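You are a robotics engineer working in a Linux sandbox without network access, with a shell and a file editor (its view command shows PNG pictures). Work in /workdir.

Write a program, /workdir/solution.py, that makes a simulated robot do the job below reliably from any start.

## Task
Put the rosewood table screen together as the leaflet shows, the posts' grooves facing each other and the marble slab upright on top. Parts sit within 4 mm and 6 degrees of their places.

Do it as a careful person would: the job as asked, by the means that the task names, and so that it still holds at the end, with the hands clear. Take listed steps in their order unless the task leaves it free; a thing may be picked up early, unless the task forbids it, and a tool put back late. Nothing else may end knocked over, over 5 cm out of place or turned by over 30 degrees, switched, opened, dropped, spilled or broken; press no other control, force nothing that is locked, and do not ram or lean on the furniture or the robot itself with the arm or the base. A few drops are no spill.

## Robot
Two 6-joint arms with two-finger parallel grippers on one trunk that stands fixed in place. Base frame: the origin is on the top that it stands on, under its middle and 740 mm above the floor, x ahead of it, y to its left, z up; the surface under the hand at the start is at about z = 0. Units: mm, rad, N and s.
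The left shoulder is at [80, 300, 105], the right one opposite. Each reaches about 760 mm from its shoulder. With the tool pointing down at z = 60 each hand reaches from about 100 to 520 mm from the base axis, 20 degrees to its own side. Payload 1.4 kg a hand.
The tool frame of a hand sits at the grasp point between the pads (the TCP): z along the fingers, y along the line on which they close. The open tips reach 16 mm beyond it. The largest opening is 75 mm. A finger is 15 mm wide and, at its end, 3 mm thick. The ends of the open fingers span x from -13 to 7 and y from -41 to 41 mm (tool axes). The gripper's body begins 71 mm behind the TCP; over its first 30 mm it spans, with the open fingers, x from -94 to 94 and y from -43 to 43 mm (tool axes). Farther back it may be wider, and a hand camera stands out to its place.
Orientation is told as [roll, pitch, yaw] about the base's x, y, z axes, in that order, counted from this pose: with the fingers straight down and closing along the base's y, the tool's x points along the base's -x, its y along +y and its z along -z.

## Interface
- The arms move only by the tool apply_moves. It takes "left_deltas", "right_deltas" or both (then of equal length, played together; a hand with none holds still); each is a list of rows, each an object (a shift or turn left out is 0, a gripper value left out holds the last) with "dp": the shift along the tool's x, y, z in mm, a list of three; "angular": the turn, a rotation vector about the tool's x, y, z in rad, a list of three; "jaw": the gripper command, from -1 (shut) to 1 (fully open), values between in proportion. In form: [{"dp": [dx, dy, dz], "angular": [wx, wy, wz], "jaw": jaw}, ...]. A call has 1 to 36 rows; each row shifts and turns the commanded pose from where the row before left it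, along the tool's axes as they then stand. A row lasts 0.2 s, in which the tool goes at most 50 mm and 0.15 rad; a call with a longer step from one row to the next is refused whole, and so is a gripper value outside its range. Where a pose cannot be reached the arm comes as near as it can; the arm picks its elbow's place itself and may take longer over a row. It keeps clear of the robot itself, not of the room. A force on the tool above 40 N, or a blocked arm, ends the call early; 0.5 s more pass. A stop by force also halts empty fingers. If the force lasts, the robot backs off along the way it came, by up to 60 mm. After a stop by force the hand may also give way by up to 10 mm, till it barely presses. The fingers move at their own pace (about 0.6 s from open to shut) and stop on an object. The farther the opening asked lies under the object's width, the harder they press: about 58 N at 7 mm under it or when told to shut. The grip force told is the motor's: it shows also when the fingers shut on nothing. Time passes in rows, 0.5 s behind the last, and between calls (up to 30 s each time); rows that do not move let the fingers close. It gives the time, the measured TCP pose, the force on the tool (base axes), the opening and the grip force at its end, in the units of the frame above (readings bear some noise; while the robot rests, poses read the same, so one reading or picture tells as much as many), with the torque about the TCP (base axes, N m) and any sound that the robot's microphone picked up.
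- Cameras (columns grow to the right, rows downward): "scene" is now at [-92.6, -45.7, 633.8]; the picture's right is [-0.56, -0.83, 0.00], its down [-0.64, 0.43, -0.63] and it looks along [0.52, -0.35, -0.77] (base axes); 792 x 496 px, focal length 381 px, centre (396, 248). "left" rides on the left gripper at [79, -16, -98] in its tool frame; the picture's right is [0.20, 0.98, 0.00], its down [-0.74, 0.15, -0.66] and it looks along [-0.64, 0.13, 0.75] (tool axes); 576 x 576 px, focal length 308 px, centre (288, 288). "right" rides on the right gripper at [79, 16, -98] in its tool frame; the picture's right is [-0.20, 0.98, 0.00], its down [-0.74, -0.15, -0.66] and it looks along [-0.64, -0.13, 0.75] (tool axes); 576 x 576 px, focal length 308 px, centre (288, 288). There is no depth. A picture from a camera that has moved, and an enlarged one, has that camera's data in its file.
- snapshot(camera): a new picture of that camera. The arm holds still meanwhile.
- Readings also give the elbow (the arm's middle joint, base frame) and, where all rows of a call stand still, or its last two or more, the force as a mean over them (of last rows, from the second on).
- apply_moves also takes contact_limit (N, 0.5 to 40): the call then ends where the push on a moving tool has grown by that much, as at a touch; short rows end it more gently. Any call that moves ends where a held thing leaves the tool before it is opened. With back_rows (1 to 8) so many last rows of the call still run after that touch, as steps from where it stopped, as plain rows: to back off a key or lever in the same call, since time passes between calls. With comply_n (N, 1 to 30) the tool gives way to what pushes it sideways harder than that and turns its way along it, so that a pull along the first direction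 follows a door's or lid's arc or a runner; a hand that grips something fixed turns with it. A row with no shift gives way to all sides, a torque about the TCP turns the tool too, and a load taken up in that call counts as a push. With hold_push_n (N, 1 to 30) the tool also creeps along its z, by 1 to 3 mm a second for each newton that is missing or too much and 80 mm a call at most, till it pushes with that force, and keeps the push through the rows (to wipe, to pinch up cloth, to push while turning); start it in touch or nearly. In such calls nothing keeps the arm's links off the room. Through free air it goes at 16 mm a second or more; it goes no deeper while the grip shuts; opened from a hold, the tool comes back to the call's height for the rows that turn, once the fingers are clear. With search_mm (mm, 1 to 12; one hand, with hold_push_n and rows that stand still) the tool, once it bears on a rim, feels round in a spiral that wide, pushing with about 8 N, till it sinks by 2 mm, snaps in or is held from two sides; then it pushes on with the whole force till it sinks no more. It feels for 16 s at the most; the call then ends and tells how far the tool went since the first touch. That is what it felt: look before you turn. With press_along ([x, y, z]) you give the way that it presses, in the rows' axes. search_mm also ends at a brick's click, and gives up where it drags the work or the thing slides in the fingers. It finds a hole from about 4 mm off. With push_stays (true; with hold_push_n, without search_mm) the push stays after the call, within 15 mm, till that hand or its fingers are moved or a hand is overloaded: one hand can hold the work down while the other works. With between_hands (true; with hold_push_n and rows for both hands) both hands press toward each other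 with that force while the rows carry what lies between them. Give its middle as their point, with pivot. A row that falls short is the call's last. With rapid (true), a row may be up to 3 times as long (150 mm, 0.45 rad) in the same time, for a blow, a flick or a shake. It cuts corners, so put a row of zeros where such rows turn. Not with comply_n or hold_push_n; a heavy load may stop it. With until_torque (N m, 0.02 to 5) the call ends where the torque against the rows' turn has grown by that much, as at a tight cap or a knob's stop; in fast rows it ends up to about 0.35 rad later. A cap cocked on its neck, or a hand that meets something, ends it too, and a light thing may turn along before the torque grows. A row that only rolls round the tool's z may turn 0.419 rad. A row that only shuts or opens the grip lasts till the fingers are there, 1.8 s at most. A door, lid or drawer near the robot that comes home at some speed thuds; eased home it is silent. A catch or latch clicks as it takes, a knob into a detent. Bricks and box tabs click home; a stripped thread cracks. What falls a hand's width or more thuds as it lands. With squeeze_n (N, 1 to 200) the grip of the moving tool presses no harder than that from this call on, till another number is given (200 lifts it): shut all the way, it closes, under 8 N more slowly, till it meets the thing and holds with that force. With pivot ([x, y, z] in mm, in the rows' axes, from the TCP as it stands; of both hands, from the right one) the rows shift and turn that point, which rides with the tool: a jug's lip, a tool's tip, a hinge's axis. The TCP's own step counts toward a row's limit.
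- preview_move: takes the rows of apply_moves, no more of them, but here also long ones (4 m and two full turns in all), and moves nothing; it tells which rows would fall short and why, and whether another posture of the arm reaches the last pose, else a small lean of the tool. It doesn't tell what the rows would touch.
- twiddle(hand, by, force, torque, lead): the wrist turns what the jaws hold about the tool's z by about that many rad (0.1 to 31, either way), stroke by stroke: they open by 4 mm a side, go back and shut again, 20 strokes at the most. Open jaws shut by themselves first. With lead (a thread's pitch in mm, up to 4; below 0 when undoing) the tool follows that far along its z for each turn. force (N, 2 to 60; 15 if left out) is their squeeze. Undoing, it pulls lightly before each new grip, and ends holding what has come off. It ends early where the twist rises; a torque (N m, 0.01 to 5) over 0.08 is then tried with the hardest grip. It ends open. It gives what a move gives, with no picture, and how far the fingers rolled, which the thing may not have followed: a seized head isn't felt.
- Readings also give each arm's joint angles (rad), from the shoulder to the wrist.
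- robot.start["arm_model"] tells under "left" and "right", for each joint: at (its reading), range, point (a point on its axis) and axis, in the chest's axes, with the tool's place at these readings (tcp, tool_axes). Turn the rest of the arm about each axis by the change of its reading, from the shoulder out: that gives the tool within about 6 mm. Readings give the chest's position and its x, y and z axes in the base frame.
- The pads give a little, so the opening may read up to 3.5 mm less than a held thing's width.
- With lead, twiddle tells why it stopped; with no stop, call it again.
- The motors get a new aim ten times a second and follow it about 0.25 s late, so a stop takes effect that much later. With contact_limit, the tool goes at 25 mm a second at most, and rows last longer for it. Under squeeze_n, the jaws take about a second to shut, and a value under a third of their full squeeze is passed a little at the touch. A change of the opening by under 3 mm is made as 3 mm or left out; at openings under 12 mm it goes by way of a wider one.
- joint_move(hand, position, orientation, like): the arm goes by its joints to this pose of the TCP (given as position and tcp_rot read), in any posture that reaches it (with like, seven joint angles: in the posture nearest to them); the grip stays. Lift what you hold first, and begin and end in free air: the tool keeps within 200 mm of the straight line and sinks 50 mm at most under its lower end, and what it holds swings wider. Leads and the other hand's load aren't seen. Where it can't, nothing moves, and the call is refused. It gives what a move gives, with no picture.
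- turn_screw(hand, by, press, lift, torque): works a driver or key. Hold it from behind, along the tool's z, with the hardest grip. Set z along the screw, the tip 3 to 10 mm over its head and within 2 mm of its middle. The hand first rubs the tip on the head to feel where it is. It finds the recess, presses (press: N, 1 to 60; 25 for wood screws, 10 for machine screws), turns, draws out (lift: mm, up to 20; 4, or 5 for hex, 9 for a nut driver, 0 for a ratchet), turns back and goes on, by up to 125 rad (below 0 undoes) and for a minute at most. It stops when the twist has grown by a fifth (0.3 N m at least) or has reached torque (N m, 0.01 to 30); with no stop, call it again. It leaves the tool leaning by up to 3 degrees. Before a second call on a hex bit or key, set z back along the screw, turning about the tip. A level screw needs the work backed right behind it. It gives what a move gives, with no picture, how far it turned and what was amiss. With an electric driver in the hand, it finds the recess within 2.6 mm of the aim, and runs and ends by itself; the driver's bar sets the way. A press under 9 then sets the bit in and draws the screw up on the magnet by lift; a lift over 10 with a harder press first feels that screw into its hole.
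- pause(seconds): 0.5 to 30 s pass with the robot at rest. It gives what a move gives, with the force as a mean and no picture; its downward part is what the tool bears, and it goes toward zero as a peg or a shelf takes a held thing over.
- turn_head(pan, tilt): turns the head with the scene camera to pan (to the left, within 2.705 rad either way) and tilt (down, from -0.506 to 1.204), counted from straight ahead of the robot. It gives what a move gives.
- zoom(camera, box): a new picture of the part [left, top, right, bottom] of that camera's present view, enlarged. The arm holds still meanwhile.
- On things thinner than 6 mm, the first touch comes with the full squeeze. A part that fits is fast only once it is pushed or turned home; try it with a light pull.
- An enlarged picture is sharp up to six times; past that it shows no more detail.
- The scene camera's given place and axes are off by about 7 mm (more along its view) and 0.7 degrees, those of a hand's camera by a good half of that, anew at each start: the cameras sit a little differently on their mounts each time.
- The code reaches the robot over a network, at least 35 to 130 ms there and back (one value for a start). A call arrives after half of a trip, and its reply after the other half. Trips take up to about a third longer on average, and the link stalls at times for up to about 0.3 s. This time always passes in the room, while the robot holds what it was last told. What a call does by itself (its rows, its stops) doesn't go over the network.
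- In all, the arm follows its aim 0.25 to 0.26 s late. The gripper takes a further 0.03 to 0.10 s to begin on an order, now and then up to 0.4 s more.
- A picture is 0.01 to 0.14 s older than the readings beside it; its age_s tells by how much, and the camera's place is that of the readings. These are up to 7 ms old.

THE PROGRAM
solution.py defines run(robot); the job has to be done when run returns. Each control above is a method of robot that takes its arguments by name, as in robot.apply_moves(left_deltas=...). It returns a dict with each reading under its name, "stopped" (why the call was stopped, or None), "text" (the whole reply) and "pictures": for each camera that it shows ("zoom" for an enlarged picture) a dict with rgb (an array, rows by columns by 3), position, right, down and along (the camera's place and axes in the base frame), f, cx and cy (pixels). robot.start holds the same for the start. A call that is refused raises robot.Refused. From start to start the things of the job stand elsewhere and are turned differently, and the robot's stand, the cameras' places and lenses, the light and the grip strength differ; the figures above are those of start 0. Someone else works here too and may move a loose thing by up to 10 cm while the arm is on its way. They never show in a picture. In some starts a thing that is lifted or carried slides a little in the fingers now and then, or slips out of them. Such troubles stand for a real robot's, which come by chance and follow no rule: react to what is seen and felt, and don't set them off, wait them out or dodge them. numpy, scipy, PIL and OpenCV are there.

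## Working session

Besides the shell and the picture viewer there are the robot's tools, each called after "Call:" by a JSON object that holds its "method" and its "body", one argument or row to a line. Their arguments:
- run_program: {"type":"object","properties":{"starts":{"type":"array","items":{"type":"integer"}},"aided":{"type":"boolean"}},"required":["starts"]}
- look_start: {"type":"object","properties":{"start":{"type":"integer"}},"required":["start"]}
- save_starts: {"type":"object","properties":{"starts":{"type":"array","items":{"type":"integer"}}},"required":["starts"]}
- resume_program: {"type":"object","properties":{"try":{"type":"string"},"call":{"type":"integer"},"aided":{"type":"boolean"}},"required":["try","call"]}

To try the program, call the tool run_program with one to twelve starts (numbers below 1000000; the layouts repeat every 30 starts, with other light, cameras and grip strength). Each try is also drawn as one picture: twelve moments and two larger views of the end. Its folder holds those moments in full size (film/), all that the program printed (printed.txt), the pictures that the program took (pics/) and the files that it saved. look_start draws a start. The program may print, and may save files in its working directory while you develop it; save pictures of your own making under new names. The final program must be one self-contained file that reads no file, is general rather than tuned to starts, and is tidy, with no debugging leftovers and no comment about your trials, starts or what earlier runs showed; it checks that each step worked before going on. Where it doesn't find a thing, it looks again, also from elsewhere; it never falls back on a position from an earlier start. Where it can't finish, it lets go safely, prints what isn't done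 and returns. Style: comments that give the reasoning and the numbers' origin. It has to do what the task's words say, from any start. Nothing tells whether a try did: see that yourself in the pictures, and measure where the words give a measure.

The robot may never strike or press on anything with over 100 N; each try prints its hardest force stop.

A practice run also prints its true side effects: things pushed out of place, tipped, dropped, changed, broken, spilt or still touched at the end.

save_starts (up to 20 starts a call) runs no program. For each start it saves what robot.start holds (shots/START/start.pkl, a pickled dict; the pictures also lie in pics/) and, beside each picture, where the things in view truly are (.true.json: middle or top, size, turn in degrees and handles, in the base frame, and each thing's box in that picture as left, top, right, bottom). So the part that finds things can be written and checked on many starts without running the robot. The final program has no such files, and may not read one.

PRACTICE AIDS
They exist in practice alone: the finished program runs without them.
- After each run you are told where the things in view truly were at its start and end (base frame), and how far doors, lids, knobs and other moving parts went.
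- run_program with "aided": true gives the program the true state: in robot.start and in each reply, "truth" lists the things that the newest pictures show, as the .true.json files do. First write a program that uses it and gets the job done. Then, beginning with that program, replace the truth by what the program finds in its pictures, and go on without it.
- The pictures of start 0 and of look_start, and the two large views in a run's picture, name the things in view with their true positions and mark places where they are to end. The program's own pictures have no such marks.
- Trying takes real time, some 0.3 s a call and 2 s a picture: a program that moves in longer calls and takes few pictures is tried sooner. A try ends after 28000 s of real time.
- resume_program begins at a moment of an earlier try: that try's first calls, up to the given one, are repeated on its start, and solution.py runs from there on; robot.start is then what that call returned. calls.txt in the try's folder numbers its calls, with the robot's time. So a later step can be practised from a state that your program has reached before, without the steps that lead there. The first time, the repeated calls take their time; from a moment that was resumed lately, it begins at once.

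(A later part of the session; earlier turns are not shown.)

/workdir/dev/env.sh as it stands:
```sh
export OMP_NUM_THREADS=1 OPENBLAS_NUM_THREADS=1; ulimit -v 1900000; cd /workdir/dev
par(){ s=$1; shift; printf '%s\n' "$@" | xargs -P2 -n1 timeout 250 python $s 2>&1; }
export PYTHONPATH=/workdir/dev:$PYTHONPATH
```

Call:
{"method": "run_program", "body": {
  "starts": [210,211,212,213,214,215,216,217,218,219]
}}

```text
start 210: the program ran to its end; ended at 1059 s after 664 calls; force stops 0; side effects: none; picture: runs/076_start210/film.png
truly, at the start (base frame, mm): screen stand middle [209.0, -312.0, 14.0], turned 92.0 degrees; grooved post middle [225.0, -521.0, 9.0], turned 76.0 degrees; grooved post middle [335.0, -563.0, 9.0], turned 73.0 degrees; carved bracket middle [184.0, -18.0, 46.0], turned -166.0 degrees; carved bracket middle [193.0, -57.0, 46.0], turned -166.0 degrees; carved bracket middle [203.0, -96.0, 46.0], turned -166.0 degrees; carved bracket middle [212.0, -135.0, 46.0], turned -166.0 degrees; carved panel middle [245.0, -65.0, 25.0], turned -76.0 degrees; cross rail middle [44.0, -519.0, 8.0], turned -98.0 degrees; marble slab middle [289.0, -54.0, 89.0], turned -76.0 degrees; large cap block middle [413.0, 260.0, 18.0], turned -82.0 degrees; small block middle [306.0, 275.0, 11.0], turned -6.0 degrees; column plinth middle [328.0, 400.0, 69.0], turned -90.0 degrees; leaflet middle [551.0, -316.0, 133.0], turned -104.0 degrees; small block middle [378.0, 175.0, 11.0], turned 10.0 degrees; small block middle [306.0, 207.0, 11.0], turned -87.0 degrees
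truly, at the end (base frame, mm): screen stand middle [340.0, -324.0, 14.0], turned -29.0 degrees; grooved post middle [409.0, -361.0, 82.0], turned 151.0 degrees; grooved post middle [272.0, -286.0, 82.0], turned -29.0 degrees; carved bracket middle [286.0, -260.0, 53.0], turned 61.0 degrees; carved bracket middle [423.0, -336.0, 53.0], turned 60.0 degrees; carved bracket middle [258.0, -311.0, 53.0], turned -119.0 degrees; carved bracket middle [394.0, -387.0, 53.0], turned -119.0 degrees; cross rail middle [341.0, -324.0, 74.0], turned -29.0 degrees; marble slab middle [341.0, -324.0, 164.0], turned 151.0 degrees; column plinth middle [328.0, 400.0, 69.0], turned -90.0 degrees; small block middle [306.0, 275.0, 11.0], turned -6.0 degrees; small block middle [238.0, 275.0, 11.0], turned -83.0 degrees; large cap block middle [413.0, 260.0, 18.0], turned -82.0 degrees; small block middle [306.0, 207.0, 11.0], turned -87.0 degrees; small block middle [238.0, 207.0, 11.0], turned 5.0 degrees; small block middle [378.0, 175.0, 11.0], turned 10.0 degrees
c116 Trouble: the post1 is not where it was.
c664 The screen is put together.
sdr> sdr> p1r p1r* p2r> p2r p2r b1r b2r* b4r b3r> b3r plr.. rlr.. sbr.. sbr..
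end calls 664 pics 216 real 1497s sim 1059s

start 211: the program ran to its end; ended at 993 s after 615 calls; force stops 0; side effects: none; picture: runs/076_start211/film.png
truly, at the start (base frame, mm): screen stand middle [229.0, -199.0, 14.0], turned -82.0 degrees; grooved post middle [340.0, -385.0, 9.0], turned 86.0 degrees; grooved post middle [280.0, -416.0, 9.0], turned 79.0 degrees; carved bracket middle [145.0, 70.0, 46.0], turned -146.0 degrees; carved bracket middle [167.0, 37.0, 46.0], turned -146.0 degrees; carved bracket middle [190.0, 4.0, 46.0], turned -146.0 degrees; carved bracket middle [212.0, -29.0, 46.0], turned -146.0 degrees; carved panel middle [218.0, 48.0, 25.0], turned -56.0 degrees; cross rail middle [120.0, -441.0, 8.0], turned 80.0 degrees; marble slab middle [256.0, 74.0, 89.0], turned -56.0 degrees; small block middle [378.0, 275.0, 11.0], turned 10.0 degrees; large cap block middle [413.0, 360.0, 18.0], turned -82.0 degrees; small block middle [388.0, 210.0, 11.0], turned -76.0 degrees; small block middle [306.0, 307.0, 11.0], turned -87.0 degrees; leaflet middle [548.0, -311.0, 133.0], turned -109.0 degrees; small block middle [306.0, 239.0, 11.0], turned -99.0 degrees
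truly, at the end (base frame, mm): screen stand middle [327.0, -137.0, 14.0], turned 1.0 degrees; grooved post middle [248.0, -138.0, 82.0], turned 1.0 degrees; grooved post middle [405.0, -136.0, 82.0], turned -179.0 degrees; carved bracket middle [404.0, -107.0, 53.0], turned 91.0 degrees; carved bracket middle [248.0, -109.0, 53.0], turned 91.0 degrees; carved bracket middle [249.0, -167.0, 53.0], turned -89.0 degrees; carved panel middle [326.0, -137.0, 47.0], turned -179.0 degrees; cross rail middle [327.0, -137.0, 74.0], turned -179.0 degrees; marble slab middle [327.0, -137.0, 164.0], turned -180.0 degrees; small block middle [306.0, 375.0, 11.0], turned -6.0 degrees; small block middle [238.0, 375.0, 11.0], turned -83.0 degrees; small block middle [306.0, 307.0, 11.0], turned -87.0 degrees; small block middle [238.0, 307.0, 11.0], turned 5.0 degrees; column plinth middle [328.0, 500.0, 69.0], turned -90.0 degrees; large cap block middle [413.0, 360.0, 18.0], turned -82.0 degrees; small block middle [306.0, 239.0, 11.0], turned -99.0 degrees
SHORT 491 ["right hand out of reach, approached as far as the arm can: row 1 (row 1: the arm would meet the robot's body; short by 7.0 mm and 0.0 rad)"]
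c491 Trouble: the hand does not get to the rail.
c615 The screen is put together.
sdr> sdr> p1r* p2r p2r b1r b2r b3r> b3r b4l> b4l> b4l plr.. rlr rlr.. sbr..
end calls 615 pics 179 real 1366s sim 993s

start 212: the program ran to its end; ended at 1139 s after 705 calls; force stops 0; side effects: none; picture: runs/076_start212/film.png
truly, at the start (base frame, mm): screen stand middle [247.0, -188.0, 14.0], turned -143.0 degrees; grooved post middle [194.0, -400.0, 9.0], turned 89.0 degrees; grooved post middle [252.0, -411.0, 9.0], turned 99.0 degrees; carved bracket middle [140.0, 107.0, 46.0], turned 174.0 degrees; carved bracket middle [136.0, 67.0, 46.0], turned 174.0 degrees; carved bracket middle [132.0, 28.0, 46.0], turned 174.0 degrees; carved bracket middle [128.0, -12.0, 46.0], turned 174.0 degrees; carved panel middle [182.0, 43.0, 25.0], turned -96.0 degrees; cross rail middle [347.0, -389.0, 8.0], turned -125.0 degrees; marble slab middle [228.0, 38.0, 89.0], turned -96.0 degrees; large cap block middle [363.0, 360.0, 18.0], turned -82.0 degrees; small block middle [328.0, 275.0, 11.0], turned 10.0 degrees; small block middle [338.0, 210.0, 11.0], turned -76.0 degrees; leaflet middle [511.0, -197.0, 133.0], turned -89.0 degrees; small block middle [256.0, 307.0, 11.0], turned -87.0 degrees; small block middle [256.0, 239.0, 11.0], turned -99.0 degrees
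truly, at the end (base frame, mm): screen stand middle [257.0, -103.0, 14.0], turned -156.0 degrees; grooved post middle [186.0, -135.0, 82.0], turned 24.0 degrees; grooved post middle [329.0, -71.0, 82.0], turned -156.0 degrees; carved bracket middle [317.0, -44.0, 53.0], turned 115.0 degrees; carved bracket middle [174.0, -108.0, 53.0], turned 114.0 degrees; carved bracket middle [198.0, -161.0, 53.0], turned -66.0 degrees; carved panel middle [257.0, -103.0, 47.0], turned -156.0 degrees; cross rail middle [259.0, -103.0, 74.0], turned -156.0 degrees; marble slab middle [257.0, -103.0, 164.0], turned -156.0 degrees; small block middle [256.0, 375.0, 11.0], turned -6.0 degrees; large cap block middle [363.0, 360.0, 18.0], turned -82.0 degrees; column plinth middle [278.0, 500.0, 69.0], turned -90.0 degrees; small block middle [256.0, 307.0, 11.0], turned -87.0 degrees; small block middle [188.0, 375.0, 11.0], turned -83.0 degrees; small block middle [328.0, 275.0, 11.0], turned 10.0 degrees; small block middle [188.0, 307.0, 11.0], turned 5.0 degrees
c705 The screen is put together.
sdr> sdr> p2r* p1r> p1r p1r b3r b1r> b1r b2r> b2r b4l> b4l> b4l** plr.. rlr.. sdr> sbr.. sbr..
end calls 705 pics 194 real 1490s sim 1139s

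start 213: the program ran to its end; ended at 911 s after 550 calls; force stops 0; side effects: none; picture: runs/076_start213/film.png
truly, at the start (base frame, mm): screen stand middle [277.0, 34.0, 14.0], turned -122.0 degrees; grooved post middle [159.0, -185.0, 9.0], turned 122.0 degrees; grooved post middle [256.0, -196.0, 9.0], turned 91.0 degrees; carved bracket middle [266.0, 318.0, 46.0], turned -171.0 degrees; carved bracket middle [272.0, 278.0, 46.0], turned -171.0 degrees; carved bracket middle [279.0, 239.0, 46.0], turned -171.0 degrees; carved bracket middle [285.0, 200.0, 46.0], turned -171.0 degrees; carved panel middle [323.0, 266.0, 25.0], turned -81.0 degrees; cross rail middle [348.0, -186.0, 8.0], turned 62.0 degrees; marble slab middle [368.0, 274.0, 89.0], turned -81.0 degrees; slotted holder middle [319.0, 266.0, 11.0], turned -81.0 degrees; small block middle [338.0, 460.0, 11.0], turned -76.0 degrees; small block middle [188.0, 489.0, 11.0], turned -102.0 degrees; leaflet middle [545.0, 31.0, 133.0], turned -82.0 degrees; small block middle [256.0, 557.0, 11.0], turned -87.0 degrees; large cap block middle [363.0, 610.0, 18.0], turned -82.0 degrees
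truly, at the end (base frame, mm): screen stand middle [340.0, 4.0, 14.0], turned -179.0 degrees; grooved post middle [262.0, 4.0, 82.0], turned 1.0 degrees; grooved post middle [418.0, 5.0, 82.0], turned -179.0 degrees; carved bracket middle [419.0, -24.0, 53.0], turned -90.0 degrees; carved bracket middle [263.0, -26.0, 53.0], turned -89.0 degrees; carved bracket middle [418.0, 34.0, 53.0], turned 91.0 degrees; carved bracket middle [262.0, 32.0, 53.0], turned 91.0 degrees; carved panel middle [340.0, 5.0, 47.0], turned 1.0 degrees; cross rail middle [339.0, 5.0, 74.0], turned 1.0 degrees; marble slab middle [340.0, 5.0, 164.0], turned -179.0 degrees; small block middle [256.0, 489.0, 11.0], turned -99.0 degrees; small block middle [338.0, 460.0, 11.0], turned -76.0 degrees; small block middle [256.0, 557.0, 11.0], turned -87.0 degrees; small block middle [328.0, 525.0, 11.0], turned 10.0 degrees; slotted holder middle [320.0, 266.0, 11.0], turned -81.0 degrees; large cap block middle [363.0, 610.0, 18.0], turned -82.0 degrees
c550 The screen is put together.
sdr> sdr> p1r p2r p2r b1l b1l b2l b3l> b3r b4l> b4r pll.. rlr.. sbr..
end calls 550 pics 156 real 1331s sim 911s

start 214: the program ran to its end; ended at 1108 s after 668 calls; force stops 0; side effects: none; picture: runs/076_start214/film.png
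truly, at the start (base frame, mm): screen stand middle [254.0, -291.0, 14.0], turned 137.0 degrees; grooved post middle [141.0, -495.0, 9.0], turned 68.0 degrees; grooved post middle [324.0, -572.0, 9.0], turned 81.0 degrees; carved bracket middle [272.0, -1.0, 46.0], turned -166.0 degrees; carved bracket middle [282.0, -40.0, 46.0], turned -166.0 degrees; carved bracket middle [291.0, -79.0, 46.0], turned -166.0 degrees; carved bracket middle [301.0, -118.0, 46.0], turned -166.0 degrees; carved panel middle [333.0, -48.0, 25.0], turned -76.0 degrees; cross rail middle [407.0, -563.0, 8.0], turned -81.0 degrees; marble slab middle [378.0, -37.0, 89.0], turned -76.0 degrees; large cap block middle [413.0, 260.0, 18.0], turned -82.0 degrees; small block middle [306.0, 275.0, 11.0], turned -6.0 degrees; leaflet middle [542.0, -257.0, 133.0], turned -88.0 degrees; column plinth middle [328.0, 400.0, 69.0], turned -90.0 degrees; small block middle [378.0, 175.0, 11.0], turned 10.0 degrees; small block middle [306.0, 207.0, 11.0], turned -87.0 degrees
truly, at the end (base frame, mm): screen stand middle [282.0, -213.0, 14.0], turned 167.0 degrees; grooved post middle [205.0, -195.0, 82.0], turned -13.0 degrees; grooved post middle [358.0, -230.0, 82.0], turned 167.0 degrees; carved bracket middle [212.0, -167.0, 53.0], turned 77.0 degrees; carved bracket middle [199.0, -224.0, 53.0], turned -103.0 degrees; carved bracket middle [364.0, -202.0, 53.0], turned 77.0 degrees; carved panel middle [282.0, -212.0, 47.0], turned 167.0 degrees; cross rail middle [282.0, -212.0, 74.0], turned -13.0 degrees; marble slab middle [282.0, -212.0, 164.0], turned 167.0 degrees; column plinth middle [328.0, 400.0, 69.0], turned -90.0 degrees; small block middle [306.0, 275.0, 11.0], turned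 -6.0 degrees; small block middle [238.0, 275.0, 11.0], turned -83.0 degrees; large cap block middle [413.0, 260.0, 18.0], turned -82.0 degrees; small block middle [306.0, 207.0, 11.0], turned -87.0 degrees; small block middle [238.0, 207.0, 11.0], turned 5.0 degrees; small block middle [378.0, 175.0, 11.0], turned 10.0 degrees
c79 Trouble: not found: rail.
c668 The screen is put together.
sdr> sdr> p1r> p1r p2r> p2r p2r b2r b3r b4l b4l* b1r> b1r plr.. rlr^.. sbr..
end calls 668 pics 215 real 1475s sim 1108s

start 215: the program ran to its end; ended at 1086 s after 681 calls; force stops 0; side effects: none; picture: runs/076_start215/film.png
truly, at the start (base frame, mm): screen stand middle [304.0, -107.0, 14.0], turned 171.0 degrees; grooved post middle [335.0, -412.0, 9.0], turned 91.0 degrees; grooved post middle [200.0, -392.0, 9.0], turned 59.0 degrees; carved bracket middle [324.0, 147.0, 46.0], turned -173.0 degrees; carved bracket middle [329.0, 107.0, 46.0], turned -173.0 degrees; carved bracket middle [334.0, 67.0, 46.0], turned -173.0 degrees; carved bracket middle [338.0, 28.0, 46.0], turned -173.0 degrees; carved panel middle [379.0, 93.0, 25.0], turned -83.0 degrees; cross rail middle [346.0, -259.0, 8.0], turned -137.0 degrees; marble slab middle [425.0, 98.0, 89.0], turned -83.0 degrees; small block middle [378.0, 325.0, 11.0], turned 10.0 degrees; small block middle [388.0, 260.0, 11.0], turned -76.0 degrees; small block middle [306.0, 289.0, 11.0], turned -99.0 degrees; large cap block middle [413.0, 410.0, 18.0], turned -82.0 degrees; small block middle [306.0, 357.0, 11.0], turned -87.0 degrees; small block middle [306.0, 425.0, 11.0], turned -6.0 degrees
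truly, at the end (base frame, mm): screen stand middle [305.0, -111.0, 14.0], turned 170.0 degrees; grooved post middle [229.0, -98.0, 82.0], turned -10.0 degrees; grooved post middle [382.0, -124.0, 82.0], turned 170.0 degrees; carved bracket middle [387.0, -95.0, 53.0], turned 81.0 degrees; carved bracket middle [233.0, -69.0, 53.0], turned 80.0 degrees; carved bracket middle [377.0, -153.0, 53.0], turned -100.0 degrees; carved bracket middle [224.0, -126.0, 53.0], turned -100.0 degrees; carved panel middle [306.0, -111.0, 47.0], turned 171.0 degrees; cross rail middle [306.0, -111.0, 74.0], turned 170.0 degrees; marble slab middle [425.0, 98.0, 89.0], turned -83.0 degrees; small block middle [306.0, 357.0, 11.0], turned -87.0 degrees; small block middle [306.0, 289.0, 11.0], turned -99.0 degrees; small block middle [238.0, 289.0, 11.0], turned -102.0 degrees; small block middle [378.0, 325.0, 11.0], turned 10.0 degrees; small block middle [388.0, 260.0, 11.0], turned -76.0 degrees; slotted holder middle [376.0, 92.0, 11.0], turned -83.0 degrees
c499 The slab does not go home.
c528 The slab does not go home.
c554 The slab does not go home.
c584 The slab does not go home.
c610 The slab does not go home.
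c640 Trouble: the slab had to be put back.
c663 Trouble: the right arm was stopped in row 8 (right hand): the held thing left the tool; the commanded pose is now the measured one.
c681 The screen is put together.
p2r p2r* p1r> p1r** p1r b1r b2r b3l b3l b4l* plr.. rlr.. sbl^^^^^^^^^^^^^^^^^^^.^^^^^^^^^^ sbr
end calls 681 pics 217 real 1465s sim 1086s

start 216: the program ran to its end; ended at 974 s after 611 calls; force stops 0; side effects: none; picture: runs/076_start216/film.png
truly, at the start (base frame, mm): screen stand middle [257.0, -329.0, 14.0], turned -94.0 degrees; grooved post middle [117.0, -469.0, 9.0], turned 63.0 degrees; grooved post middle [192.0, -515.0, 9.0], turned 86.0 degrees; carved bracket middle [327.0, -24.0, 46.0], turned 172.0 degrees; carved bracket middle [321.0, -64.0, 46.0], turned 172.0 degrees; carved bracket middle [315.0, -103.0, 46.0], turned 172.0 degrees; carved bracket middle [309.0, -143.0, 46.0], turned 172.0 degrees; carved panel middle [365.0, -90.0, 25.0], turned -98.0 degrees; cross rail middle [539.0, -577.0, 8.0], turned 39.0 degrees; marble slab middle [411.0, -97.0, 89.0], turned -98.0 degrees; large cap block middle [413.0, 260.0, 18.0], turned -82.0 degrees; small block middle [306.0, 275.0, 11.0], turned -6.0 degrees; column plinth middle [328.0, 400.0, 69.0], turned -90.0 degrees; small block middle [378.0, 175.0, 11.0], turned 10.0 degrees; small block middle [306.0, 207.0, 11.0], turned -87.0 degrees; leaflet middle [571.0, -257.0, 133.0], turned -90.0 degrees
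truly, at the end (base frame, mm): screen stand middle [303.0, -366.0, 14.0], turned -156.0 degrees; grooved post middle [375.0, -335.0, 82.0], turned -156.0 degrees; grooved post middle [232.0, -397.0, 82.0], turned 23.0 degrees; carved bracket middle [244.0, -424.0, 53.0], turned -66.0 degrees; carved bracket middle [363.0, -308.0, 53.0], turned 114.0 degrees; carved bracket middle [220.0, -371.0, 53.0], turned 113.0 degrees; carved panel middle [304.0, -366.0, 47.0], turned -156.0 degrees; cross rail middle [304.0, -366.0, 74.0], turned 24.0 degrees; marble slab middle [303.0, -366.0, 164.0], turned -157.0 degrees; column plinth middle [328.0, 400.0, 69.0], turned -90.0 degrees; small block middle [306.0, 275.0, 11.0], turned -6.0 degrees; large cap block middle [413.0, 260.0, 18.0], turned -82.0 degrees; small block middle [306.0, 207.0, 11.0], turned -87.0 degrees; small block middle [238.0, 207.0, 11.0], turned 5.0 degrees; small block middle [378.0, 175.0, 11.0], turned 10.0 degrees; small block middle [306.0, 139.0, 11.0], turned -99.0 degrees
c90 Trouble: the right arm was stopped in row 11 (right hand): the held thing left the tool; the commanded pose is now the measured one.
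c611 The screen is put together.
sdr> sdr> p1r> p1r* p2r** p2r b1r* b2r* b3r> b3r b4r> b4r plr.. rlr> rlr.. sbr^..
end calls 611 pics 182 real 1392s sim 974s

start 217: the program ran to its end; ended at 1107 s after 716 calls; force stops 0; side effects: none; picture: runs/076_start217/film.png
truly, at the start (base frame, mm): screen stand middle [276.0, -239.0, 14.0], turned 75.0 degrees; grooved post middle [172.0, -434.0, 9.0], turned 95.0 degrees; grooved post middle [274.0, -437.0, 9.0], turned 78.0 degrees; carved bracket middle [146.0, 56.0, 46.0], turned -163.0 degrees; carved bracket middle [157.0, 17.0, 46.0], turned -163.0 degrees; carved bracket middle [169.0, -21.0, 46.0], turned -163.0 degrees; carved bracket middle [180.0, -59.0, 46.0], turned -163.0 degrees; carved panel middle [209.0, 12.0, 25.0], turned -73.0 degrees; cross rail middle [376.0, -465.0, 8.0], turned 63.0 degrees; marble slab middle [253.0, 25.0, 89.0], turned -73.0 degrees; small block middle [378.0, 275.0, 11.0], turned 10.0 degrees; large cap block middle [413.0, 360.0, 18.0], turned -82.0 degrees; small block middle [388.0, 210.0, 11.0], turned -76.0 degrees; small block middle [306.0, 307.0, 11.0], turned -87.0 degrees; small block middle [306.0, 239.0, 11.0], turned -99.0 degrees; small block middle [306.0, 375.0, 11.0], turned -6.0 degrees
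truly, at the end (base frame, mm): screen stand middle [320.0, -219.0, 14.0], turned -15.0 degrees; grooved post middle [244.0, -198.0, 82.0], turned -15.0 degrees; grooved post middle [395.0, -240.0, 82.0], turned 165.0 degrees; carved bracket middle [402.0, -211.0, 53.0], turned 75.0 degrees; carved bracket middle [252.0, -170.0, 53.0], turned 75.0 degrees; carved bracket middle [237.0, -227.0, 53.0], turned -105.0 degrees; carved bracket middle [387.0, -268.0, 53.0], turned -105.0 degrees; carved panel middle [320.0, -219.0, 47.0], turned 165.0 degrees; cross rail middle [319.0, -218.0, 74.0], turned 165.0 degrees; marble slab middle [321.0, -219.0, 164.0], turned 164.0 degrees; small block middle [306.0, 375.0, 11.0], turned -6.0 degrees; small block middle [238.0, 375.0, 11.0], turned -83.0 degrees; small block middle [306.0, 307.0, 11.0], turned -87.0 degrees; small block middle [238.0, 307.0, 11.0], turned 5.0 degrees; column plinth middle [328.0, 500.0, 69.0], turned -90.0 degrees; large cap block middle [413.0, 360.0, 18.0], turned -82.0 degrees
c100 Trouble: not found: rail.
c716 The screen is put together.
sdr> sdr> p2r p1r> p1r p1r b1r b2r> b2r b3l> b3l> b3r b4l> b4r plr.. rlr.. sbr.^^.
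end calls 716 pics 234 real 1456s sim 1106s

start 218: the program ran to its end; ended at 946 s after 514 calls; force stops 0; side effects: none; picture: runs/076_start218/film.png
truly, at the start (base frame, mm): screen stand middle [273.0, -202.0, 14.0], turned 74.0 degrees; grooved post middle [174.0, -445.0, 9.0], turned 62.0 degrees; grooved post middle [390.0, -440.0, 9.0], turned 94.0 degrees; carved bracket middle [306.0, 103.0, 46.0], turned -178.0 degrees; carved bracket middle [307.0, 63.0, 46.0], turned -178.0 degrees; carved bracket middle [308.0, 23.0, 46.0], turned -178.0 degrees; carved bracket middle [309.0, -17.0, 46.0], turned -178.0 degrees; carved panel middle [355.0, 44.0, 25.0], turned -88.0 degrees; cross rail middle [116.0, -108.0, 8.0], turned -68.0 degrees; marble slab middle [401.0, 46.0, 89.0], turned -88.0 degrees; small block middle [378.0, 275.0, 11.0], turned 10.0 degrees; large cap block middle [413.0, 360.0, 18.0], turned -82.0 degrees; leaflet middle [532.0, -305.0, 133.0], turned -89.0 degrees; small block middle [388.0, 210.0, 11.0], turned -76.0 degrees; small block middle [306.0, 307.0, 11.0], turned -87.0 degrees; small block middle [306.0, 239.0, 11.0], turned -99.0 degrees
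truly, at the end (base frame, mm): screen stand middle [319.0, -223.0, 14.0], turned -15.0 degrees; grooved post middle [244.0, -202.0, 82.0], turned -15.0 degrees; grooved post middle [395.0, -244.0, 82.0], turned 165.0 degrees; carved bracket middle [402.0, -215.0, 53.0], turned 76.0 degrees; carved bracket middle [252.0, -175.0, 53.0], turned 75.0 degrees; carved bracket middle [387.0, -272.0, 53.0], turned -105.0 degrees; carved bracket middle [237.0, -231.0, 53.0], turned -105.0 degrees; carved panel middle [319.0, -223.0, 47.0], turned 165.0 degrees; cross rail middle [319.0, -223.0, 74.0], turned 165.0 degrees; marble slab middle [320.0, -223.0, 164.0], turned 164.0 degrees; small block middle [306.0, 375.0, 11.0], turned -6.0 degrees; small block middle [238.0, 375.0, 11.0], turned -83.0 degrees; small block middle [306.0, 307.0, 11.0], turned -87.0 degrees; small block middle [238.0, 307.0, 11.0], turned 5.0 degrees; column plinth middle [328.0, 500.0, 69.0], turned -90.0 degrees; large cap block middle [413.0, 360.0, 18.0], turned -82.0 degrees
c514 The screen is put together.
sdr> sdr> p1r* p2r p2r b1r b2r* b3l b3l b4l* plr.. rlr.. sbr..
end calls 514 pics 144 real 1308s sim 946s

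start 219: the program ran to its end; ended at 1041 s after 601 calls; force stops 0; side effects: none; picture: runs/076_start219/film.png
truly, at the start (base frame, mm): screen stand middle [201.0, -191.0, 14.0], turned 83.0 degrees; grooved post middle [162.0, -377.0, 9.0], turned 84.0 degrees; grooved post middle [252.0, -406.0, 9.0], turned 81.0 degrees; carved bracket middle [263.0, 102.0, 46.0], turned 162.0 degrees; carved bracket middle [251.0, 64.0, 46.0], turned 162.0 degrees; carved bracket middle [239.0, 26.0, 46.0], turned 162.0 degrees; carved bracket middle [227.0, -12.0, 46.0], turned 162.0 degrees; carved panel middle [291.0, 30.0, 25.0], turned -108.0 degrees; cross rail middle [394.0, -279.0, 8.0], turned 136.0 degrees; marble slab middle [334.0, 16.0, 89.0], turned -108.0 degrees; small block middle [378.0, 325.0, 11.0], turned 10.0 degrees; small block middle [388.0, 260.0, 11.0], turned -76.0 degrees; small block middle [306.0, 289.0, 11.0], turned -99.0 degrees; small block middle [306.0, 357.0, 11.0], turned -87.0 degrees; large cap block middle [413.0, 410.0, 18.0], turned -82.0 degrees; small block middle [306.0, 425.0, 11.0], turned -6.0 degrees
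truly, at the end (base frame, mm): screen stand middle [331.0, -141.0, 14.0], turned 0.0 degrees; grooved post middle [253.0, -141.0, 82.0], turned 0.0 degrees; grooved post middle [410.0, -141.0, 82.0], turned -180.0 degrees; carved bracket middle [409.0, -112.0, 53.0], turned 90.0 degrees; carved bracket middle [253.0, -113.0, 53.0], turned 89.0 degrees; carved bracket middle [253.0, -171.0, 53.0], turned -90.0 degrees; carved panel middle [331.0, -141.0, 47.0], turned -180.0 degrees; cross rail middle [332.0, -141.0, 74.0], turned -180.0 degrees; marble slab middle [330.0, -141.0, 164.0], turned 180.0 degrees; small block middle [306.0, 357.0, 11.0], turned -87.0 degrees; small block middle [238.0, 357.0, 11.0], turned 5.0 degrees; small block middle [306.0, 425.0, 11.0], turned -6.0 degrees; small block middle [238.0, 425.0, 11.0], turned -83.0 degrees; small block middle [306.0, 289.0, 11.0], turned -99.0 degrees; small block middle [238.0, 289.0, 11.0], turned -102.0 degrees; small block middle [378.0, 325.0, 11.0], turned 10.0 degrees
c601 The screen is put together.
sdr> sdr> p1r p1r* p2r> p2r p2r b1r b2r b3l b3l* sdr> b4l plr.. rlr.. sbr..
end calls 601 pics 165 real 1420s sim 1041s
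```

```bash
cd /workdir/dev; . ./env.sh; ./lg 76_start215 440 530 | cut -c1-220 | head -170
```

```text
[440] ## enter [0.3 0.2 0. ]
[440] line to [292. -109.8 171.3] miss [0.2 0.4 0.2] F [1.4 1.7 1.4] w 17.1
[441] ## enter [0.7 0. 0.9]
[441] line to [289.8 -109.4 162.4] miss [0.7 0.1 0.6] F [2.1 2.2 2. ] w 17.1
[442] line to [292.1 -109.8 154.6] miss [-0.2 1.2 1.1] F [-0.9 0. -1. ] w 17.1
[443] line to [292.3 -110. 140.4] miss [-0.7 0.8 0.3] F [1.1 2.7 0. ] w 17.1
[444] line to [292.3 -110. 126.2] miss [-0.4 0.6 -0.5] F [0.9 1.3 0.6] w 17.1
[445] line to [292.3 -110. 112. ] miss [-0.8 1.7 1.5] F [-2.1 -0.8 -1.4] w 17.1
[446] line to [292.3 -110. 97.8] miss [-0.4 0.4 -0.1] F [0.2 0.4 0.7] w 17.1
[447] line to [292.3 -110. 83.5] miss [-0.7 -0.1 -2.2] F [1.1 1. 4.2] w 17.1
[448] line to [293. -109.9 85.7] miss [-0.1 0.4 -0. ] F [-1.1 -0.8 0.1] w 17.1
[449] jaw 34 -> 33.9
[450] line to [293. -109.9 105.7] miss [-0.2 1. 2. ] F [0.7 0. -1.5] w 33.9
[451] line to [293. -109.9 125.7] miss [-0.4 0.7 0.5] F [0.6 0.9 0.5] w 33.9
[452] fit 225 c452 r stand True 0.50/0.50 sh0.25 f 348 [-0. 0.2 0.1 0. -0. 0. ]
[454] ## take stock
[455] fit 226 c455 s holder True 0.68/0.69 sh0.80 f 1150 [0. -0. -0. -0. -0. -0.]
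[456] fit 227 c456 s stand True 0.54/0.54 sh0.61 f 1206 [0. 0.1 -0. -0. -0. -0. ]
[459] fit 228 c459 l holder True 0.94/0.96 sh0.07 f 308 [0.1 -0.1 0.1 -0. -0. -0. ]
[459] fit 229 c459 l stand True 0.46/0.46 sh0.56 f 308 [0.4 0.2 -0.2 -0.1 0.1 -0.3]
[460] fit 230 c460 l stand True 0.42/0.42 sh0.56 f 506 [-0. -0. -0. -0.1 0. -0. ]
[460] fit 231 c460 l post1 True 0.42/0.42/0.43/0.42 sh0.34 f 506 [0. -0. 0. 0.6 0.1 -0.2]
[460] fit 232 c460 l post2 True 0.70/0.73/0.73/0.74 sh0.60 f 506 [-0.1 -0. 0. 0.3 -0.4 0.2]
[460] fit 233 c460 l rail True 0.58/0.59/0.59 sh0.79 f 506 [-0.8 0.3 -0.1 0.2 0.3 0.1]
[463] fit 234 c463 s stand True 0.50/0.51 sh0.62 f 1190 [-0.1 -0.2 -0. -0. 0. 0.1]
[463] fit 235 c463 s post1 True 0.64/0.65/0.65/0.65 sh0.86 f 1190 [-0. -0. -0.1 -0.5 -0.1 -0.2]
[463] fit 236 c463 s post2 True 0.62/0.66/0.66/0.66 sh0.58 f 1190 [0. 0. -0.1 -0.1 0. -0.4]
[463] fit 237 c463 s rail True 0.76/0.76/0.76 sh0.48 f 1190 [-0.1 0.1 0. 0.1 -0.1 0.3]
[463] ## c463 1093s plan(0s) slab:l -> slab tilt 70 drop 0
[464] jaw 30 -> 30.1
[467] fit 238 c467 l holder True 0.85/0.93 sh0.06 f 308 [-0.5 0. -0.4 0. 0.1 -0. ]
[467] fit 239 c467 l slab True 0.84/0.85/0.92 sh0.15 f 308 [-0.1 0.1 -0. 0. 0. 0. ]
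[468] line to [422.8 119.5 175.4] miss [-0.4 0.2 0.5] F [0.3 0.8 1.6] w 30.1
[469] fit 240 c469 l holder True 0.80/0.83 sh0.11 f 308 [-0. -0.4 -0.2 0. 0. -0.1]
[469] fit 241 c469 l slab True 0.81/0.85/0.86 sh0.29 f 308 [-0.3 -0. -0. 0. -0. 0. ]
[470] line to [423.1 119.1 165.4] miss [-0.3 -0.4 1.3] F [-0.2 1. 1.4] w 30.1
[470] settled [-0.3 -0.4 1.3] rot [0.3 -0. 0.1] F [-0.2 1. 1.4]
[471] line to [423.1 119.1 153.4] miss [0. -0.2 0.5] F [-1. -0.4 0. ] w 30.1
[472] jaw 0.0 -> 13.6
[473] line to [422.9 119. 176.9] miss [0.1 1. -1. ] F [-0.4 0.3 -4.8] w 13.6
[474] line to [422.9 119. 192.9] miss [0.8 1.2 0.4] F [-0.3 -0.1 -5.3] w 13.6
[475] fit 242 c475 l slab True 0.74/0.77/0.83 sh0.30 f 388 [-0.5 0.6 0.1 0.2 0. 0.3]
[476] fit 243 c476 s post1 True 0.65/0.65/0.65/0.65 sh0.86 f 1208 [-0. -0. -0. -0.1 -0.1 -0. ]
[476] fit 244 c476 s post2 True 0.68/0.68/0.68/0.68 sh0.57 f 1208 [-0. -0. -0. 0.1 0.2 -0.7]
[476] fit 245 c476 s stand True 0.55/0.55 sh0.60 f 1208 [-0. 0. -0. -0. -0. 0.1]
[481] fit 246 c481 l slab True-MOVED 0.25/0.55/0.73 sh0.30 f 391 [6.2 -0.7 -0.7 -0.3 -2.4 -0. ]
[482] fit 247 c482 s stand True 0.52/0.52 sh0.30 f 1199 [-0.1 0.2 0. -0. 0. -0.1]
[483] line to [282.2 -108.7 312.1] miss [-0.9 0.2 -1.8] F [-1.3 -6. 0.9] w 13.6
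[484] fit 248 c484 l slab True 0.75/0.78/0.80 sh0.30 f 368 [0.5 -0.2 -0.1 -0.1 -0.4 -0. ]
[485] fit 249 c485 s stand True 0.52/0.52 sh0.26 f 1206 [0. 0. 0. -0. 0. -0.]
[485] tops [74.3 -0.1] [-73.6 -0.2]
[486] line to [274.1 -107.3 308.9] miss [-0.1 1.2 -1.7] F [-0.2 -4. -0.1] w 13.6
[487] line to [274.1 -107.3 308.9] miss [0.8 0.1 -0.5] F [0.6 -6.2 0.6] w 13.6
[487] settled [0.3 -0.7 -0.4] rot [0.1 0.1 -0.4] F [0.6 -6.2 0.6]
[488] fit 250 c488 s stand True 0.57/0.57 sh0.23 f 712 [0. -0.1 0. -0. -0. -0. ]
[489] fit 251 c489 l slab True 0.71/0.75/0.78 sh0.30 f 308 [0.2 -0.1 -0.1 -0. -0.2 -0. ]
[490] fit 252 c490 s stand True 0.51/0.50 sh0.22 f 1206 [-0. 0.2 0. -0. 0. -0. ]
[490] tops [74.3 -0.1] [-73.6 -0.2]
[491] line to [274. -107.4 308.9] miss [0.7 -0.9 -0.5] F [0.6 0.8 -3.3] w 13.6
[492] line to [274. -107.4 308.9] miss [-2.5 -0. 0.2] F [-0.3 -6.2 0.3] w 13.6
[493] line to [274. -107.4 308.9] miss [-1.4 -1.3 -1. ] F [0.1 -3.8 -0.4] w 13.6
[494] line to [274. -107.4 308.9] miss [-0.3 0.5 0.2] F [-0.6 -3.7 -0.2] w 13.6
[494] settled [0.3 0.6 0. ] rot [0.2 -0.2 0.1] F [-0.6 -3.7 -0.2]
[494] tops [74.3 -0.1] [-73.6 -0.2]
[495] ## enter [-2.5 1. -5.9]
[495] line to [274. -107.4 295.9] miss [-1.5 -1.7 -6.3] F [-0.7 -5.6 2. ] w 13.6
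[496] ## enter [-0.7 1.8 -5.6]
[496] line to [275. -107.6 295.9] miss [0.2 -0.5 -5.9] F [-0.5 -3.6 0.7] w 13.6
[497] ## enter [-1.9 2.5 -5.5]
[497] line to [274.7 -109.5 295.9] miss [-1. -1. -5.9] F [0.1 -5.2 2. ] w 13.6
[498] ## enter [0.5 3. -5.4]
[498] line to [275.4 -105.6 295.9] miss [0.6 0. -5.5] F [0.7 -3.4 1.3] w 13.6
[499] ## enter [0.5 2.2 -4.7]
[499] line to [277. -107.9 295.9] miss [1.1 -0.5 -5. ] F [-0.3 -5.6 2.5] w 13.6
[499] ## c499 The slab does not go home.
[500] line to [275.9 -107.4 307.1] miss [-0.3 -0.2 3.5] F [0. 4.9 -6.2] w 13.6
[502] fit 253 c502 s stand risenFalse 0.49/0.51 sh0.22 f 1336 [1.2 -0.8 2.4 -0.4 0.1 0.2]
[503] line to [275.9 -107.4 323.1] miss [-0. 1. 2.7] F [-0.4 3.2 -5.6] w 13.6
[504] fit 254 c504 l slab True-MOVED 0.58/0.77/0.82 sh0.30 f 369 [1.2 -0.4 0. -0.2 -0.6 0. ]
[505] fit 255 c505 s post1 True 0.60/0.63/0.62/0.63 sh0.53 f 1208 [0. 0. -0. 0.1 -0. -0.4]
[505] fit 256 c505 s stand True 0.49/0.49 sh0.24 f 1208 [-0. 0. 0. -0. 0. -0.]
[508] fit 257 c508 l slab True 0.76/0.79/0.81 sh0.30 f 348 [0.3 -0.1 0.1 -0.1 -0.2 0. ]
[509] fit 258 c509 s stand True 0.49/0.49 sh0.27 f 1201 [0. 0. 0. -0. 0. 0.]
[510] line to [281.8 -108.9 312. ] miss [-1.3 0.7 0.8] F [-1. -5.9 0. ] w 13.6
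[511] fit 259 c511 l slab True 0.76/0.79/0.80 sh0.30 f 349 [0.2 -0.1 0.1 -0. -0.1 0. ]
[512] fit 260 c512 s stand True 0.47/0.47 sh0.26 f 1201 [0. 0. 0. -0. 0. -0.]
[512] tops [74. 0.1] [-74. 0.]
[513] line to [274.1 -107.8 308.8] miss [-1.2 0.8 -0.7] F [-0.9 -2.9 -1.2] w 13.6
[514] line to [274.1 -107.8 308.8] miss [1. -0.7 -0.3] F [0.4 -4.4 -0.3] w 13.6
[515] line to [274.1 -107.8 308.8] miss [0.4 -1.1 -0.8] F [-0.2 -0.7 -1.8] w 13.6
[516] line to [274.1 -107.8 308.8] miss [1.8 0.9 -1.3] F [1. -4.3 0.1] w 13.6
[516] settled [1.7 1.1 -1.3] rot [-0.1 0. 0.1] F [1. -4.3 0.1]
[517] fit 261 c517 s stand True 0.58/0.57 sh0.22 f 683 [-0. -0.2 0. -0. -0. 0. ]
[518] fit 262 c518 l slab True 0.74/0.78/0.80 sh0.30 f 349 [0.2 -0.1 0.1 -0. -0.1 0. ]
[519] fit 263 c519 s stand True 0.48/0.48 sh0.22 f 1201 [0. 0.1 0. -0. 0. 0. ]
[519] tops [74. 0.1] [-74. 0.]
[520] line to [274.1 -107.8 308.8] miss [1.3 0.8 -0.1] F [-0.6 -4. 0.1] w 13.6
[521] line to [274.1 -107.8 308.8] miss [-2.8 -1.7 -0.1] F [-0.9 -1.4 -2.1] w 13.6
[522] line to [274.1 -107.8 308.8] miss [-2. -1.6 -1.4] F [-0.8 -2.4 -0.9] w 13.6
[523] line to [274.1 -107.8 308.8] miss [-1.2 -0.5 0.1] F [-0.3 -2.6 -0.4] w 13.6
[523] settled [-1.8 -0.1 0.3] rot [-0.1 0.2 0.1] F [-0.3 -2.6 -0.4]
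[523] tops [74. 0.1] [-74. 0.]
[524] ## enter [1.2 3.5 -5.2]
[524] line to [274.1 -107.7 295.8] miss [1.6 1. -5.4] F [0.4 -3.5 -0.5] w 13.6
[525] ## enter [1.2 4.8 -5.9]
[525] line to [275.1 -107.9 295.8] miss [1.2 3. -5.9] F [-0.2 -4. 2.2] w 13.6
[526] ## enter [0.9 4.9 -5.5]
[526] line to [274.8 -109.9 295.8] miss [1. 1.1 -5.7] F [0.4 -3.2 0.2] w 13.6
[527] ## enter [1.7 5.1 -5.1]
[527] line to [275.4 -105.9 295.8] miss [2.6 2.2 -5.5] F [0.3 -4.9 0.9] w 13.6
[528] ## enter [1.8 4.7 -4.8]
[528] line to [277.1 -108.3 295.8] miss [1.6 2.5 -4.9] F [-0.6 -3.6 0. ] w 13.6
[528] ## c528 The slab does not go home.
[529] line to [275.5 -110.8 307.3] miss [0.8 3.2 2.8] F [1.3 5.2 -7.1] w 13.6
```

View /workdir/runs/076_start215/film.png

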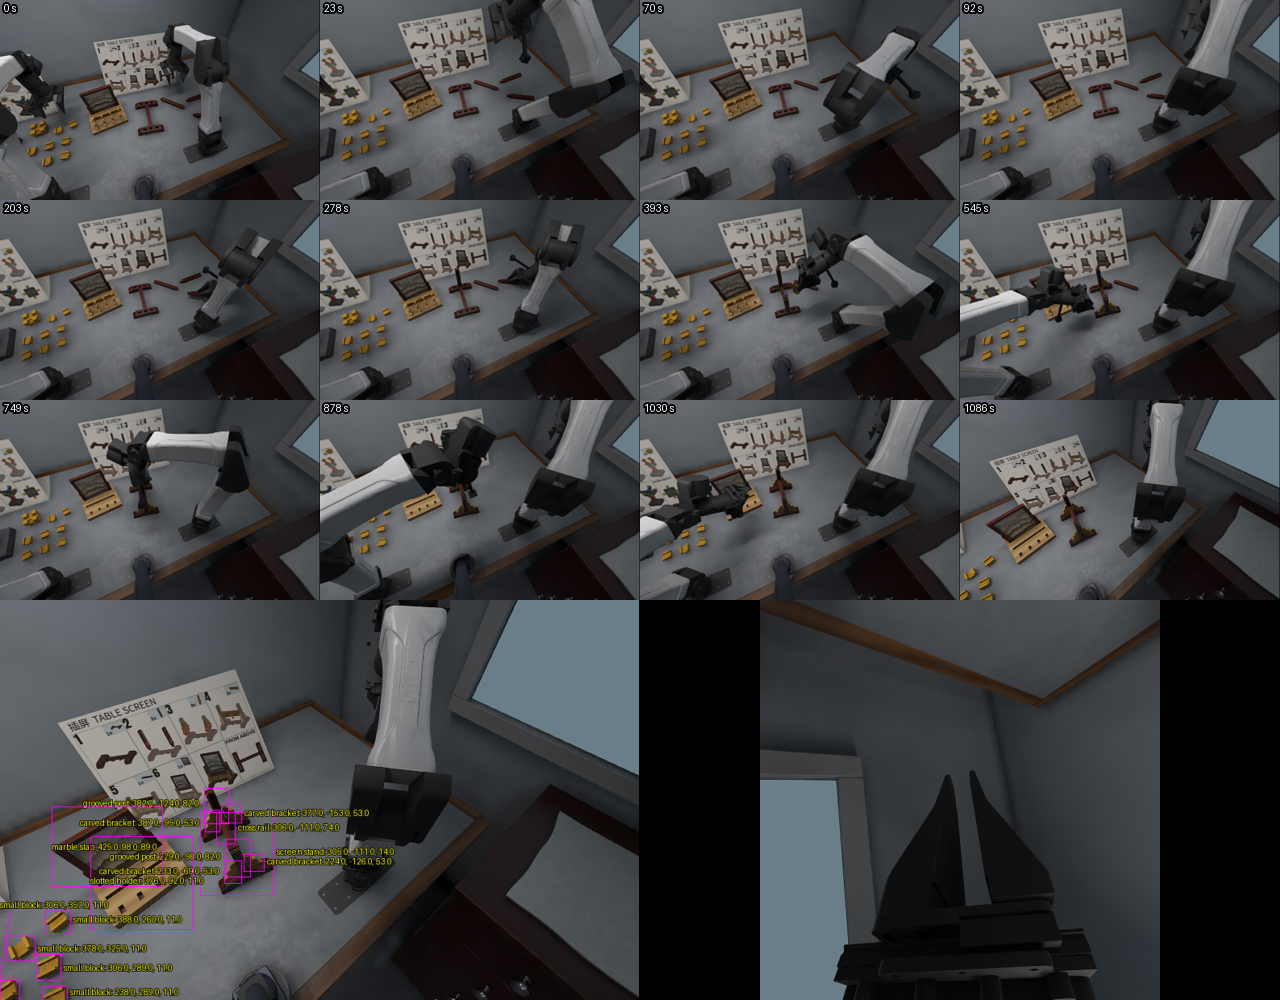

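```bash
cd /workdir/dev; . ./env.sh; ./lg 76_start215 610 681 | cut -c1-220 | head -150
```

```text
[610] ## enter [-1.8 2.7 -4.6]
[610] line to [277.8 -108. 296.2] miss [-1.9 -0.1 -4.7] F [-0.1 -4.5 1.2] w 13.6
[610] ## c610 The slab does not go home.
[611] line to [279.7 -107.8 307.6] miss [-1.9 -0.2 1.2] F [-0.1 2.9 -4.3] w 13.6
[613] fit 297 c613 s stand risenFalse 0.49/0.52 sh0.16 f 1336 [1.8 -1. 3.6 -0.7 0.1 0.4]
[614] line to [279.7 -107.8 323.6] miss [-1.5 2.2 4.1] F [-0.5 5.6 -6.8] w 13.6
[615] fit 298 c615 l slab True 0.65/0.75/0.80 sh0.33 f 308 [0.6 0. -0.1 0. -0.3 0. ]
[620] fit 299 c620 l slab True-MOVED 0.63/0.76/0.81 sh0.33 f 308 [2.7 -0. -0.4 -0. -1.3 -0. ]
[621] fit 300 c621 s holder True 0.92/0.92 sh0.83 f 1633 [-0.2 0.1 -0. 0. 0. 0.1]
[622] line to [422.9 119. 180.2] miss [-0.8 0.9 1.1] F [1.8 0.9 -1.9] w 13.6
[623] fit 301 c623 l slab True 0.81/0.81/0.81 sh0.33 f 308 [0.5 0.1 -0.1 0. -0.3 -0. ]
[624] fit 302 c624 s holder True 0.93/0.93 sh0.81 f 1649 [0. 0. 0. 0. -0. 0.]
[625] line to [423. 119.1 174.2] miss [-0.2 0.4 -1.3] F [-0.6 -0.2 -1.2] w 13.6
[626] line to [423. 119.1 174.2] miss [1.2 0.3 -2.2] F [0.1 1.1 -1.4] w 13.6
[627] line to [423. 119.1 174.2] miss [1.1 1.2 0. ] F [1.1 1.9 -0.6] w 13.6
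[628] line to [423. 119.1 174.2] miss [-0.8 -0.4 1.2] F [1.6 1.1 -1.5] w 13.6
[628] settled [-1.2 0.1 1.1] rot [0.1 0.2 -0.1] F [1.6 1.1 -1.5]
[629] fit 303 c629 s slab True 0.78/0.79/0.79 sh0.78 f 886 [3.7 -1. -1.8 -0.3 -1.5 -0.1]
[629] fit 304 c629 s holder True 0.95/0.95 sh0.81 f 886 [-0. -0. 0. 0. -0. -0.]
[630] fit 305 c630 l slab True 0.71/0.79/0.81 sh0.32 f 308 [-0.1 0.1 -0.1 0. 0. -0. ]
[631] fit 306 c631 s holder True 0.93/0.93 sh0.81 f 1649 [0. 0. 0. 0. -0. 0.]
[632] line to [423.2 119.4 175.7] miss [-1.7 -0.3 1.7] F [-0.7 0. -2.1] w 13.6
[633] line to [423.2 119.4 175.7] miss [0.3 -0.1 -0.8] F [-1.1 1.4 -0.3] w 13.6
[633] settled [-0.1 -0.4 -0.7] rot [-0.1 -0.1 -0.2] F [-1.1 1.4 -0.3]
[634] line to [423.2 119.4 162.2] miss [0.1 0. 0.3] F [0.8 -0.4 -1.5] w 13.6
[635] line to [423.2 119.4 150.4] miss [-0.4 0.2 -2.4] F [-0.6 0.6 -0.8] w 13.6
[636] line to [423.6 119.2 152.9] miss [-0. 0.2 -0. ] F [-2. 1. -0.3] w 13.6
[637] jaw 30 -> 29.7
[638] line to [423.6 119.2 172.9] miss [1.3 -0.6 1.1] F [-0.1 -1.6 -1.6] w 29.7
[639] line to [423.6 119.2 208.9] miss [0.3 -0.4 0.9] F [0.1 -0.8 -1.7] w 29.7
[640] fit 307 c640 l holder True 0.69/0.78 sh0.08 f 308 [2.4 0.6 0.2 0. -0.3 0. ]
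[640] fit 308 c640 l slab True 0.81/0.82/0.82 sh0.21 f 308 [0. -0.1 0.1 0.1 -0. 0. ]
[640] ## c640 Trouble: the slab had to be put back.
[642] ## take stock
[643] fit 309 c643 s holder True 0.48/0.48 sh0.80 f 1143 [-0.2 0.4 -0. -0. -0. 0.5]
[644] fit 310 c644 s stand True 0.56/0.56 sh0.60 f 1208 [0. -0.2 -0. -0. 0. 0.2]
[647] fit 311 c647 l holder True 0.84/0.97 sh0.07 f 308 [-0.6 -0.4 -0.1 -0. 0. -0.2]
[647] fit 312 c647 l stand True 0.47/0.47 sh0.56 f 308 [-0. -0. -0.2 -0.1 0.2 -0.2]
[648] fit 313 c648 l stand True 0.40/0.40 sh0.56 f 507 [0.1 0.1 -0. -0. 0.1 0.1]
[648] fit 314 c648 l post1 True 0.48/0.48/0.50/0.53 sh0.42 f 507 [0. -0. 0. 0.6 0.1 -0.5]
[648] fit 315 c648 l post2 True 0.65/0.70/0.68/0.67 sh0.60 f 507 [-0. -0. 0. 0.1 -0.4 0.7]
[648] fit 316 c648 l rail True 0.58/0.59/0.59 sh0.70 f 507 [1.7 -0.2 -0.1 0.3 0.3 0.1]
[651] fit 317 c651 s stand True 0.50/0.50 sh0.62 f 1190 [-0.1 -0.1 -0. -0. 0. 0.1]
[651] fit 318 c651 s post1 True 0.64/0.65/0.64/0.65 sh0.86 f 1190 [0. 0. -0. -0.6 -0.1 0.2]
[651] fit 319 c651 s post2 True 0.65/0.67/0.67/0.67 sh0.62 f 1190 [0. -0. -0.1 -0. 0.1 -0.3]
[651] fit 320 c651 s rail True 0.74/0.75/0.75 sh0.45 f 1190 [0.1 0.2 0.1 -0.1 0.1 -0.3]
[651] ## c651 1428s plan(0s) slab:r -> slab tilt 70 drop 0
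[652] jaw 30 -> 30.1
[655] fit 321 c655 r holder None 0.52/0.91 sh0.06 f 308 [-1.6 0.3 -0.4 -0. 0.2 0. ]
[655] fit 322 c655 r slab True 0.74/0.67/0.59 sh0.16 f 308 [0.1 1.1 -0.6 -0.1 0.1 -0.3]
[656] fit 323 c656 s holder True 0.53/0.53 sh0.75 f 1150 [0.2 0. -0. -0. -0. 0.2]
[657] line to [427.8 74.4 175.4] miss [-0.7 -0.2 -2.1] F [6.9 1.9 1.5] w 30.1
[658] fit 324 c658 r holder True 0.79/0.74 sh0.11 f 308 [-0.7 0.4 -1.5 -0.1 0.2 0.2]
[658] fit 325 c658 r slab True 0.83/0.83/0.83 sh0.29 f 308 [0.2 0.1 -0.2 0. 0.1 0. ]
[659] line to [427.8 75.5 165.6] miss [-0.3 -0.3 2.9] F [1.6 -0.1 2. ] w 30.1
[660] line to [427.8 75.5 165.6] miss [0.3 -0.3 -0.6] F [0.6 -0.5 1.2] w 30.1
[660] settled [0.3 -0.3 -0.6] rot [-0. 0.1 0.3] F [0.6 -0.5 1.2]
[661] line to [427.8 75.5 153.6] miss [-0.4 0.2 -0. ] F [1.1 0.2 0.9] w 30.1
[662] jaw 0.0 -> 13.6
[663] ## STOP apply_moves stopped in row 8 (right hand): the held thing left the tool; the commanded pose is now the measured one
[663] ## c663 Trouble: the right arm was stopped in row 8 (right hand): the held thing left the tool; the commanded pose is now the measured one.
[664] jaw 12.0 -> 11.9
[666] ## take stock
[667] fit 326 c667 s holder True 0.74/0.76 sh1.00 f 1649 [0.1 -0.6 -0. -0. 0. -0.6]
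[668] fit 327 c668 s stand True 0.56/0.56 sh0.61 f 1208 [-0. 0. -0. -0. 0. 0.]
[673] credit slab support 0.64 match 0.36 size 280 -> 0
[673] fit 328 c673 s slab id 0.64 sh0.79 f 1268 [0.3 0.6 1.5 -1.1 -0.3 0.2]
[674] credit slab support 0.43 match 1.00 size 235 -> 239
[674] fit 329 c674 s slab id 0.43 sh0.61 f 1099 [0.8 0.3 -4.1 -0.6 0.2 -0.4]
[674] ## offsets post1[-0.1 -0.1 0. ] post2[-0.4 -0.1 -0. ] slab[0.5 1. -4.4]
[677] fit 330 c677 l stand True 0.47/0.47 sh0.51 f 308 [0.4 0.3 -0.2 -0. 0.1 -0.1]
[678] fit 331 c678 l stand True 0.41/0.42 sh0.51 f 440 [-0. -0.1 -0. -0. 0. 0. ]
[678] fit 332 c678 l post1 True 0.51/0.57/0.51/0.57 sh0.28 f 440 [0. -0. 0. 0.3 0.1 -0.1]
[678] fit 333 c678 l post2 True 0.59/0.63/0.61/0.64 sh0.31 f 440 [-0. 0. 0.1 0.3 -0.1 0.1]
[678] fit 334 c678 l slab False 0.25/0.31/0.18 sh0.34 f 440 [-0.4 -1. 0. 0.6 -0.1 0. ]
[681] fit 335 c681 s stand True 0.46/0.46 sh0.50 f 902 [0.5 -0.5 -0.2 0. -0. -0.1]
[681] fit 336 c681 s post1 True 0.66/0.63/0.63/0.62 sh0.81 f 902 [0. 0. -0.1 -0.1 -0.2 -0.1]
[681] fit 337 c681 s post2 True 0.83/0.93/0.83/0.93 sh0.12 f 902 [-0. -0. -0.1 -0.1 0. -0.2]
[681] fit 338 c681 s slab True 0.45/0.46/0.48 sh0.61 f 902 [0.6 0.4 -0.1 -0.8 0. -0.2]
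[681] ## offsets post1[-0.1 0.1 -0. ] post2[-0.1 -0.1 -0. ] slab[0.5 1.5 -0. ]
[681] ## c681 The screen is put together.
[681] ## p2r p2r* p1r> p1r** p1r b1r b2r b3l b3l b4l* plr.. rlr.. sbl^^^^^^^^^^^^^^^^^^^.^^^^^^^^^^ sbr
[681] ## end calls 681 pics 217 real 1465s sim 1086s
```

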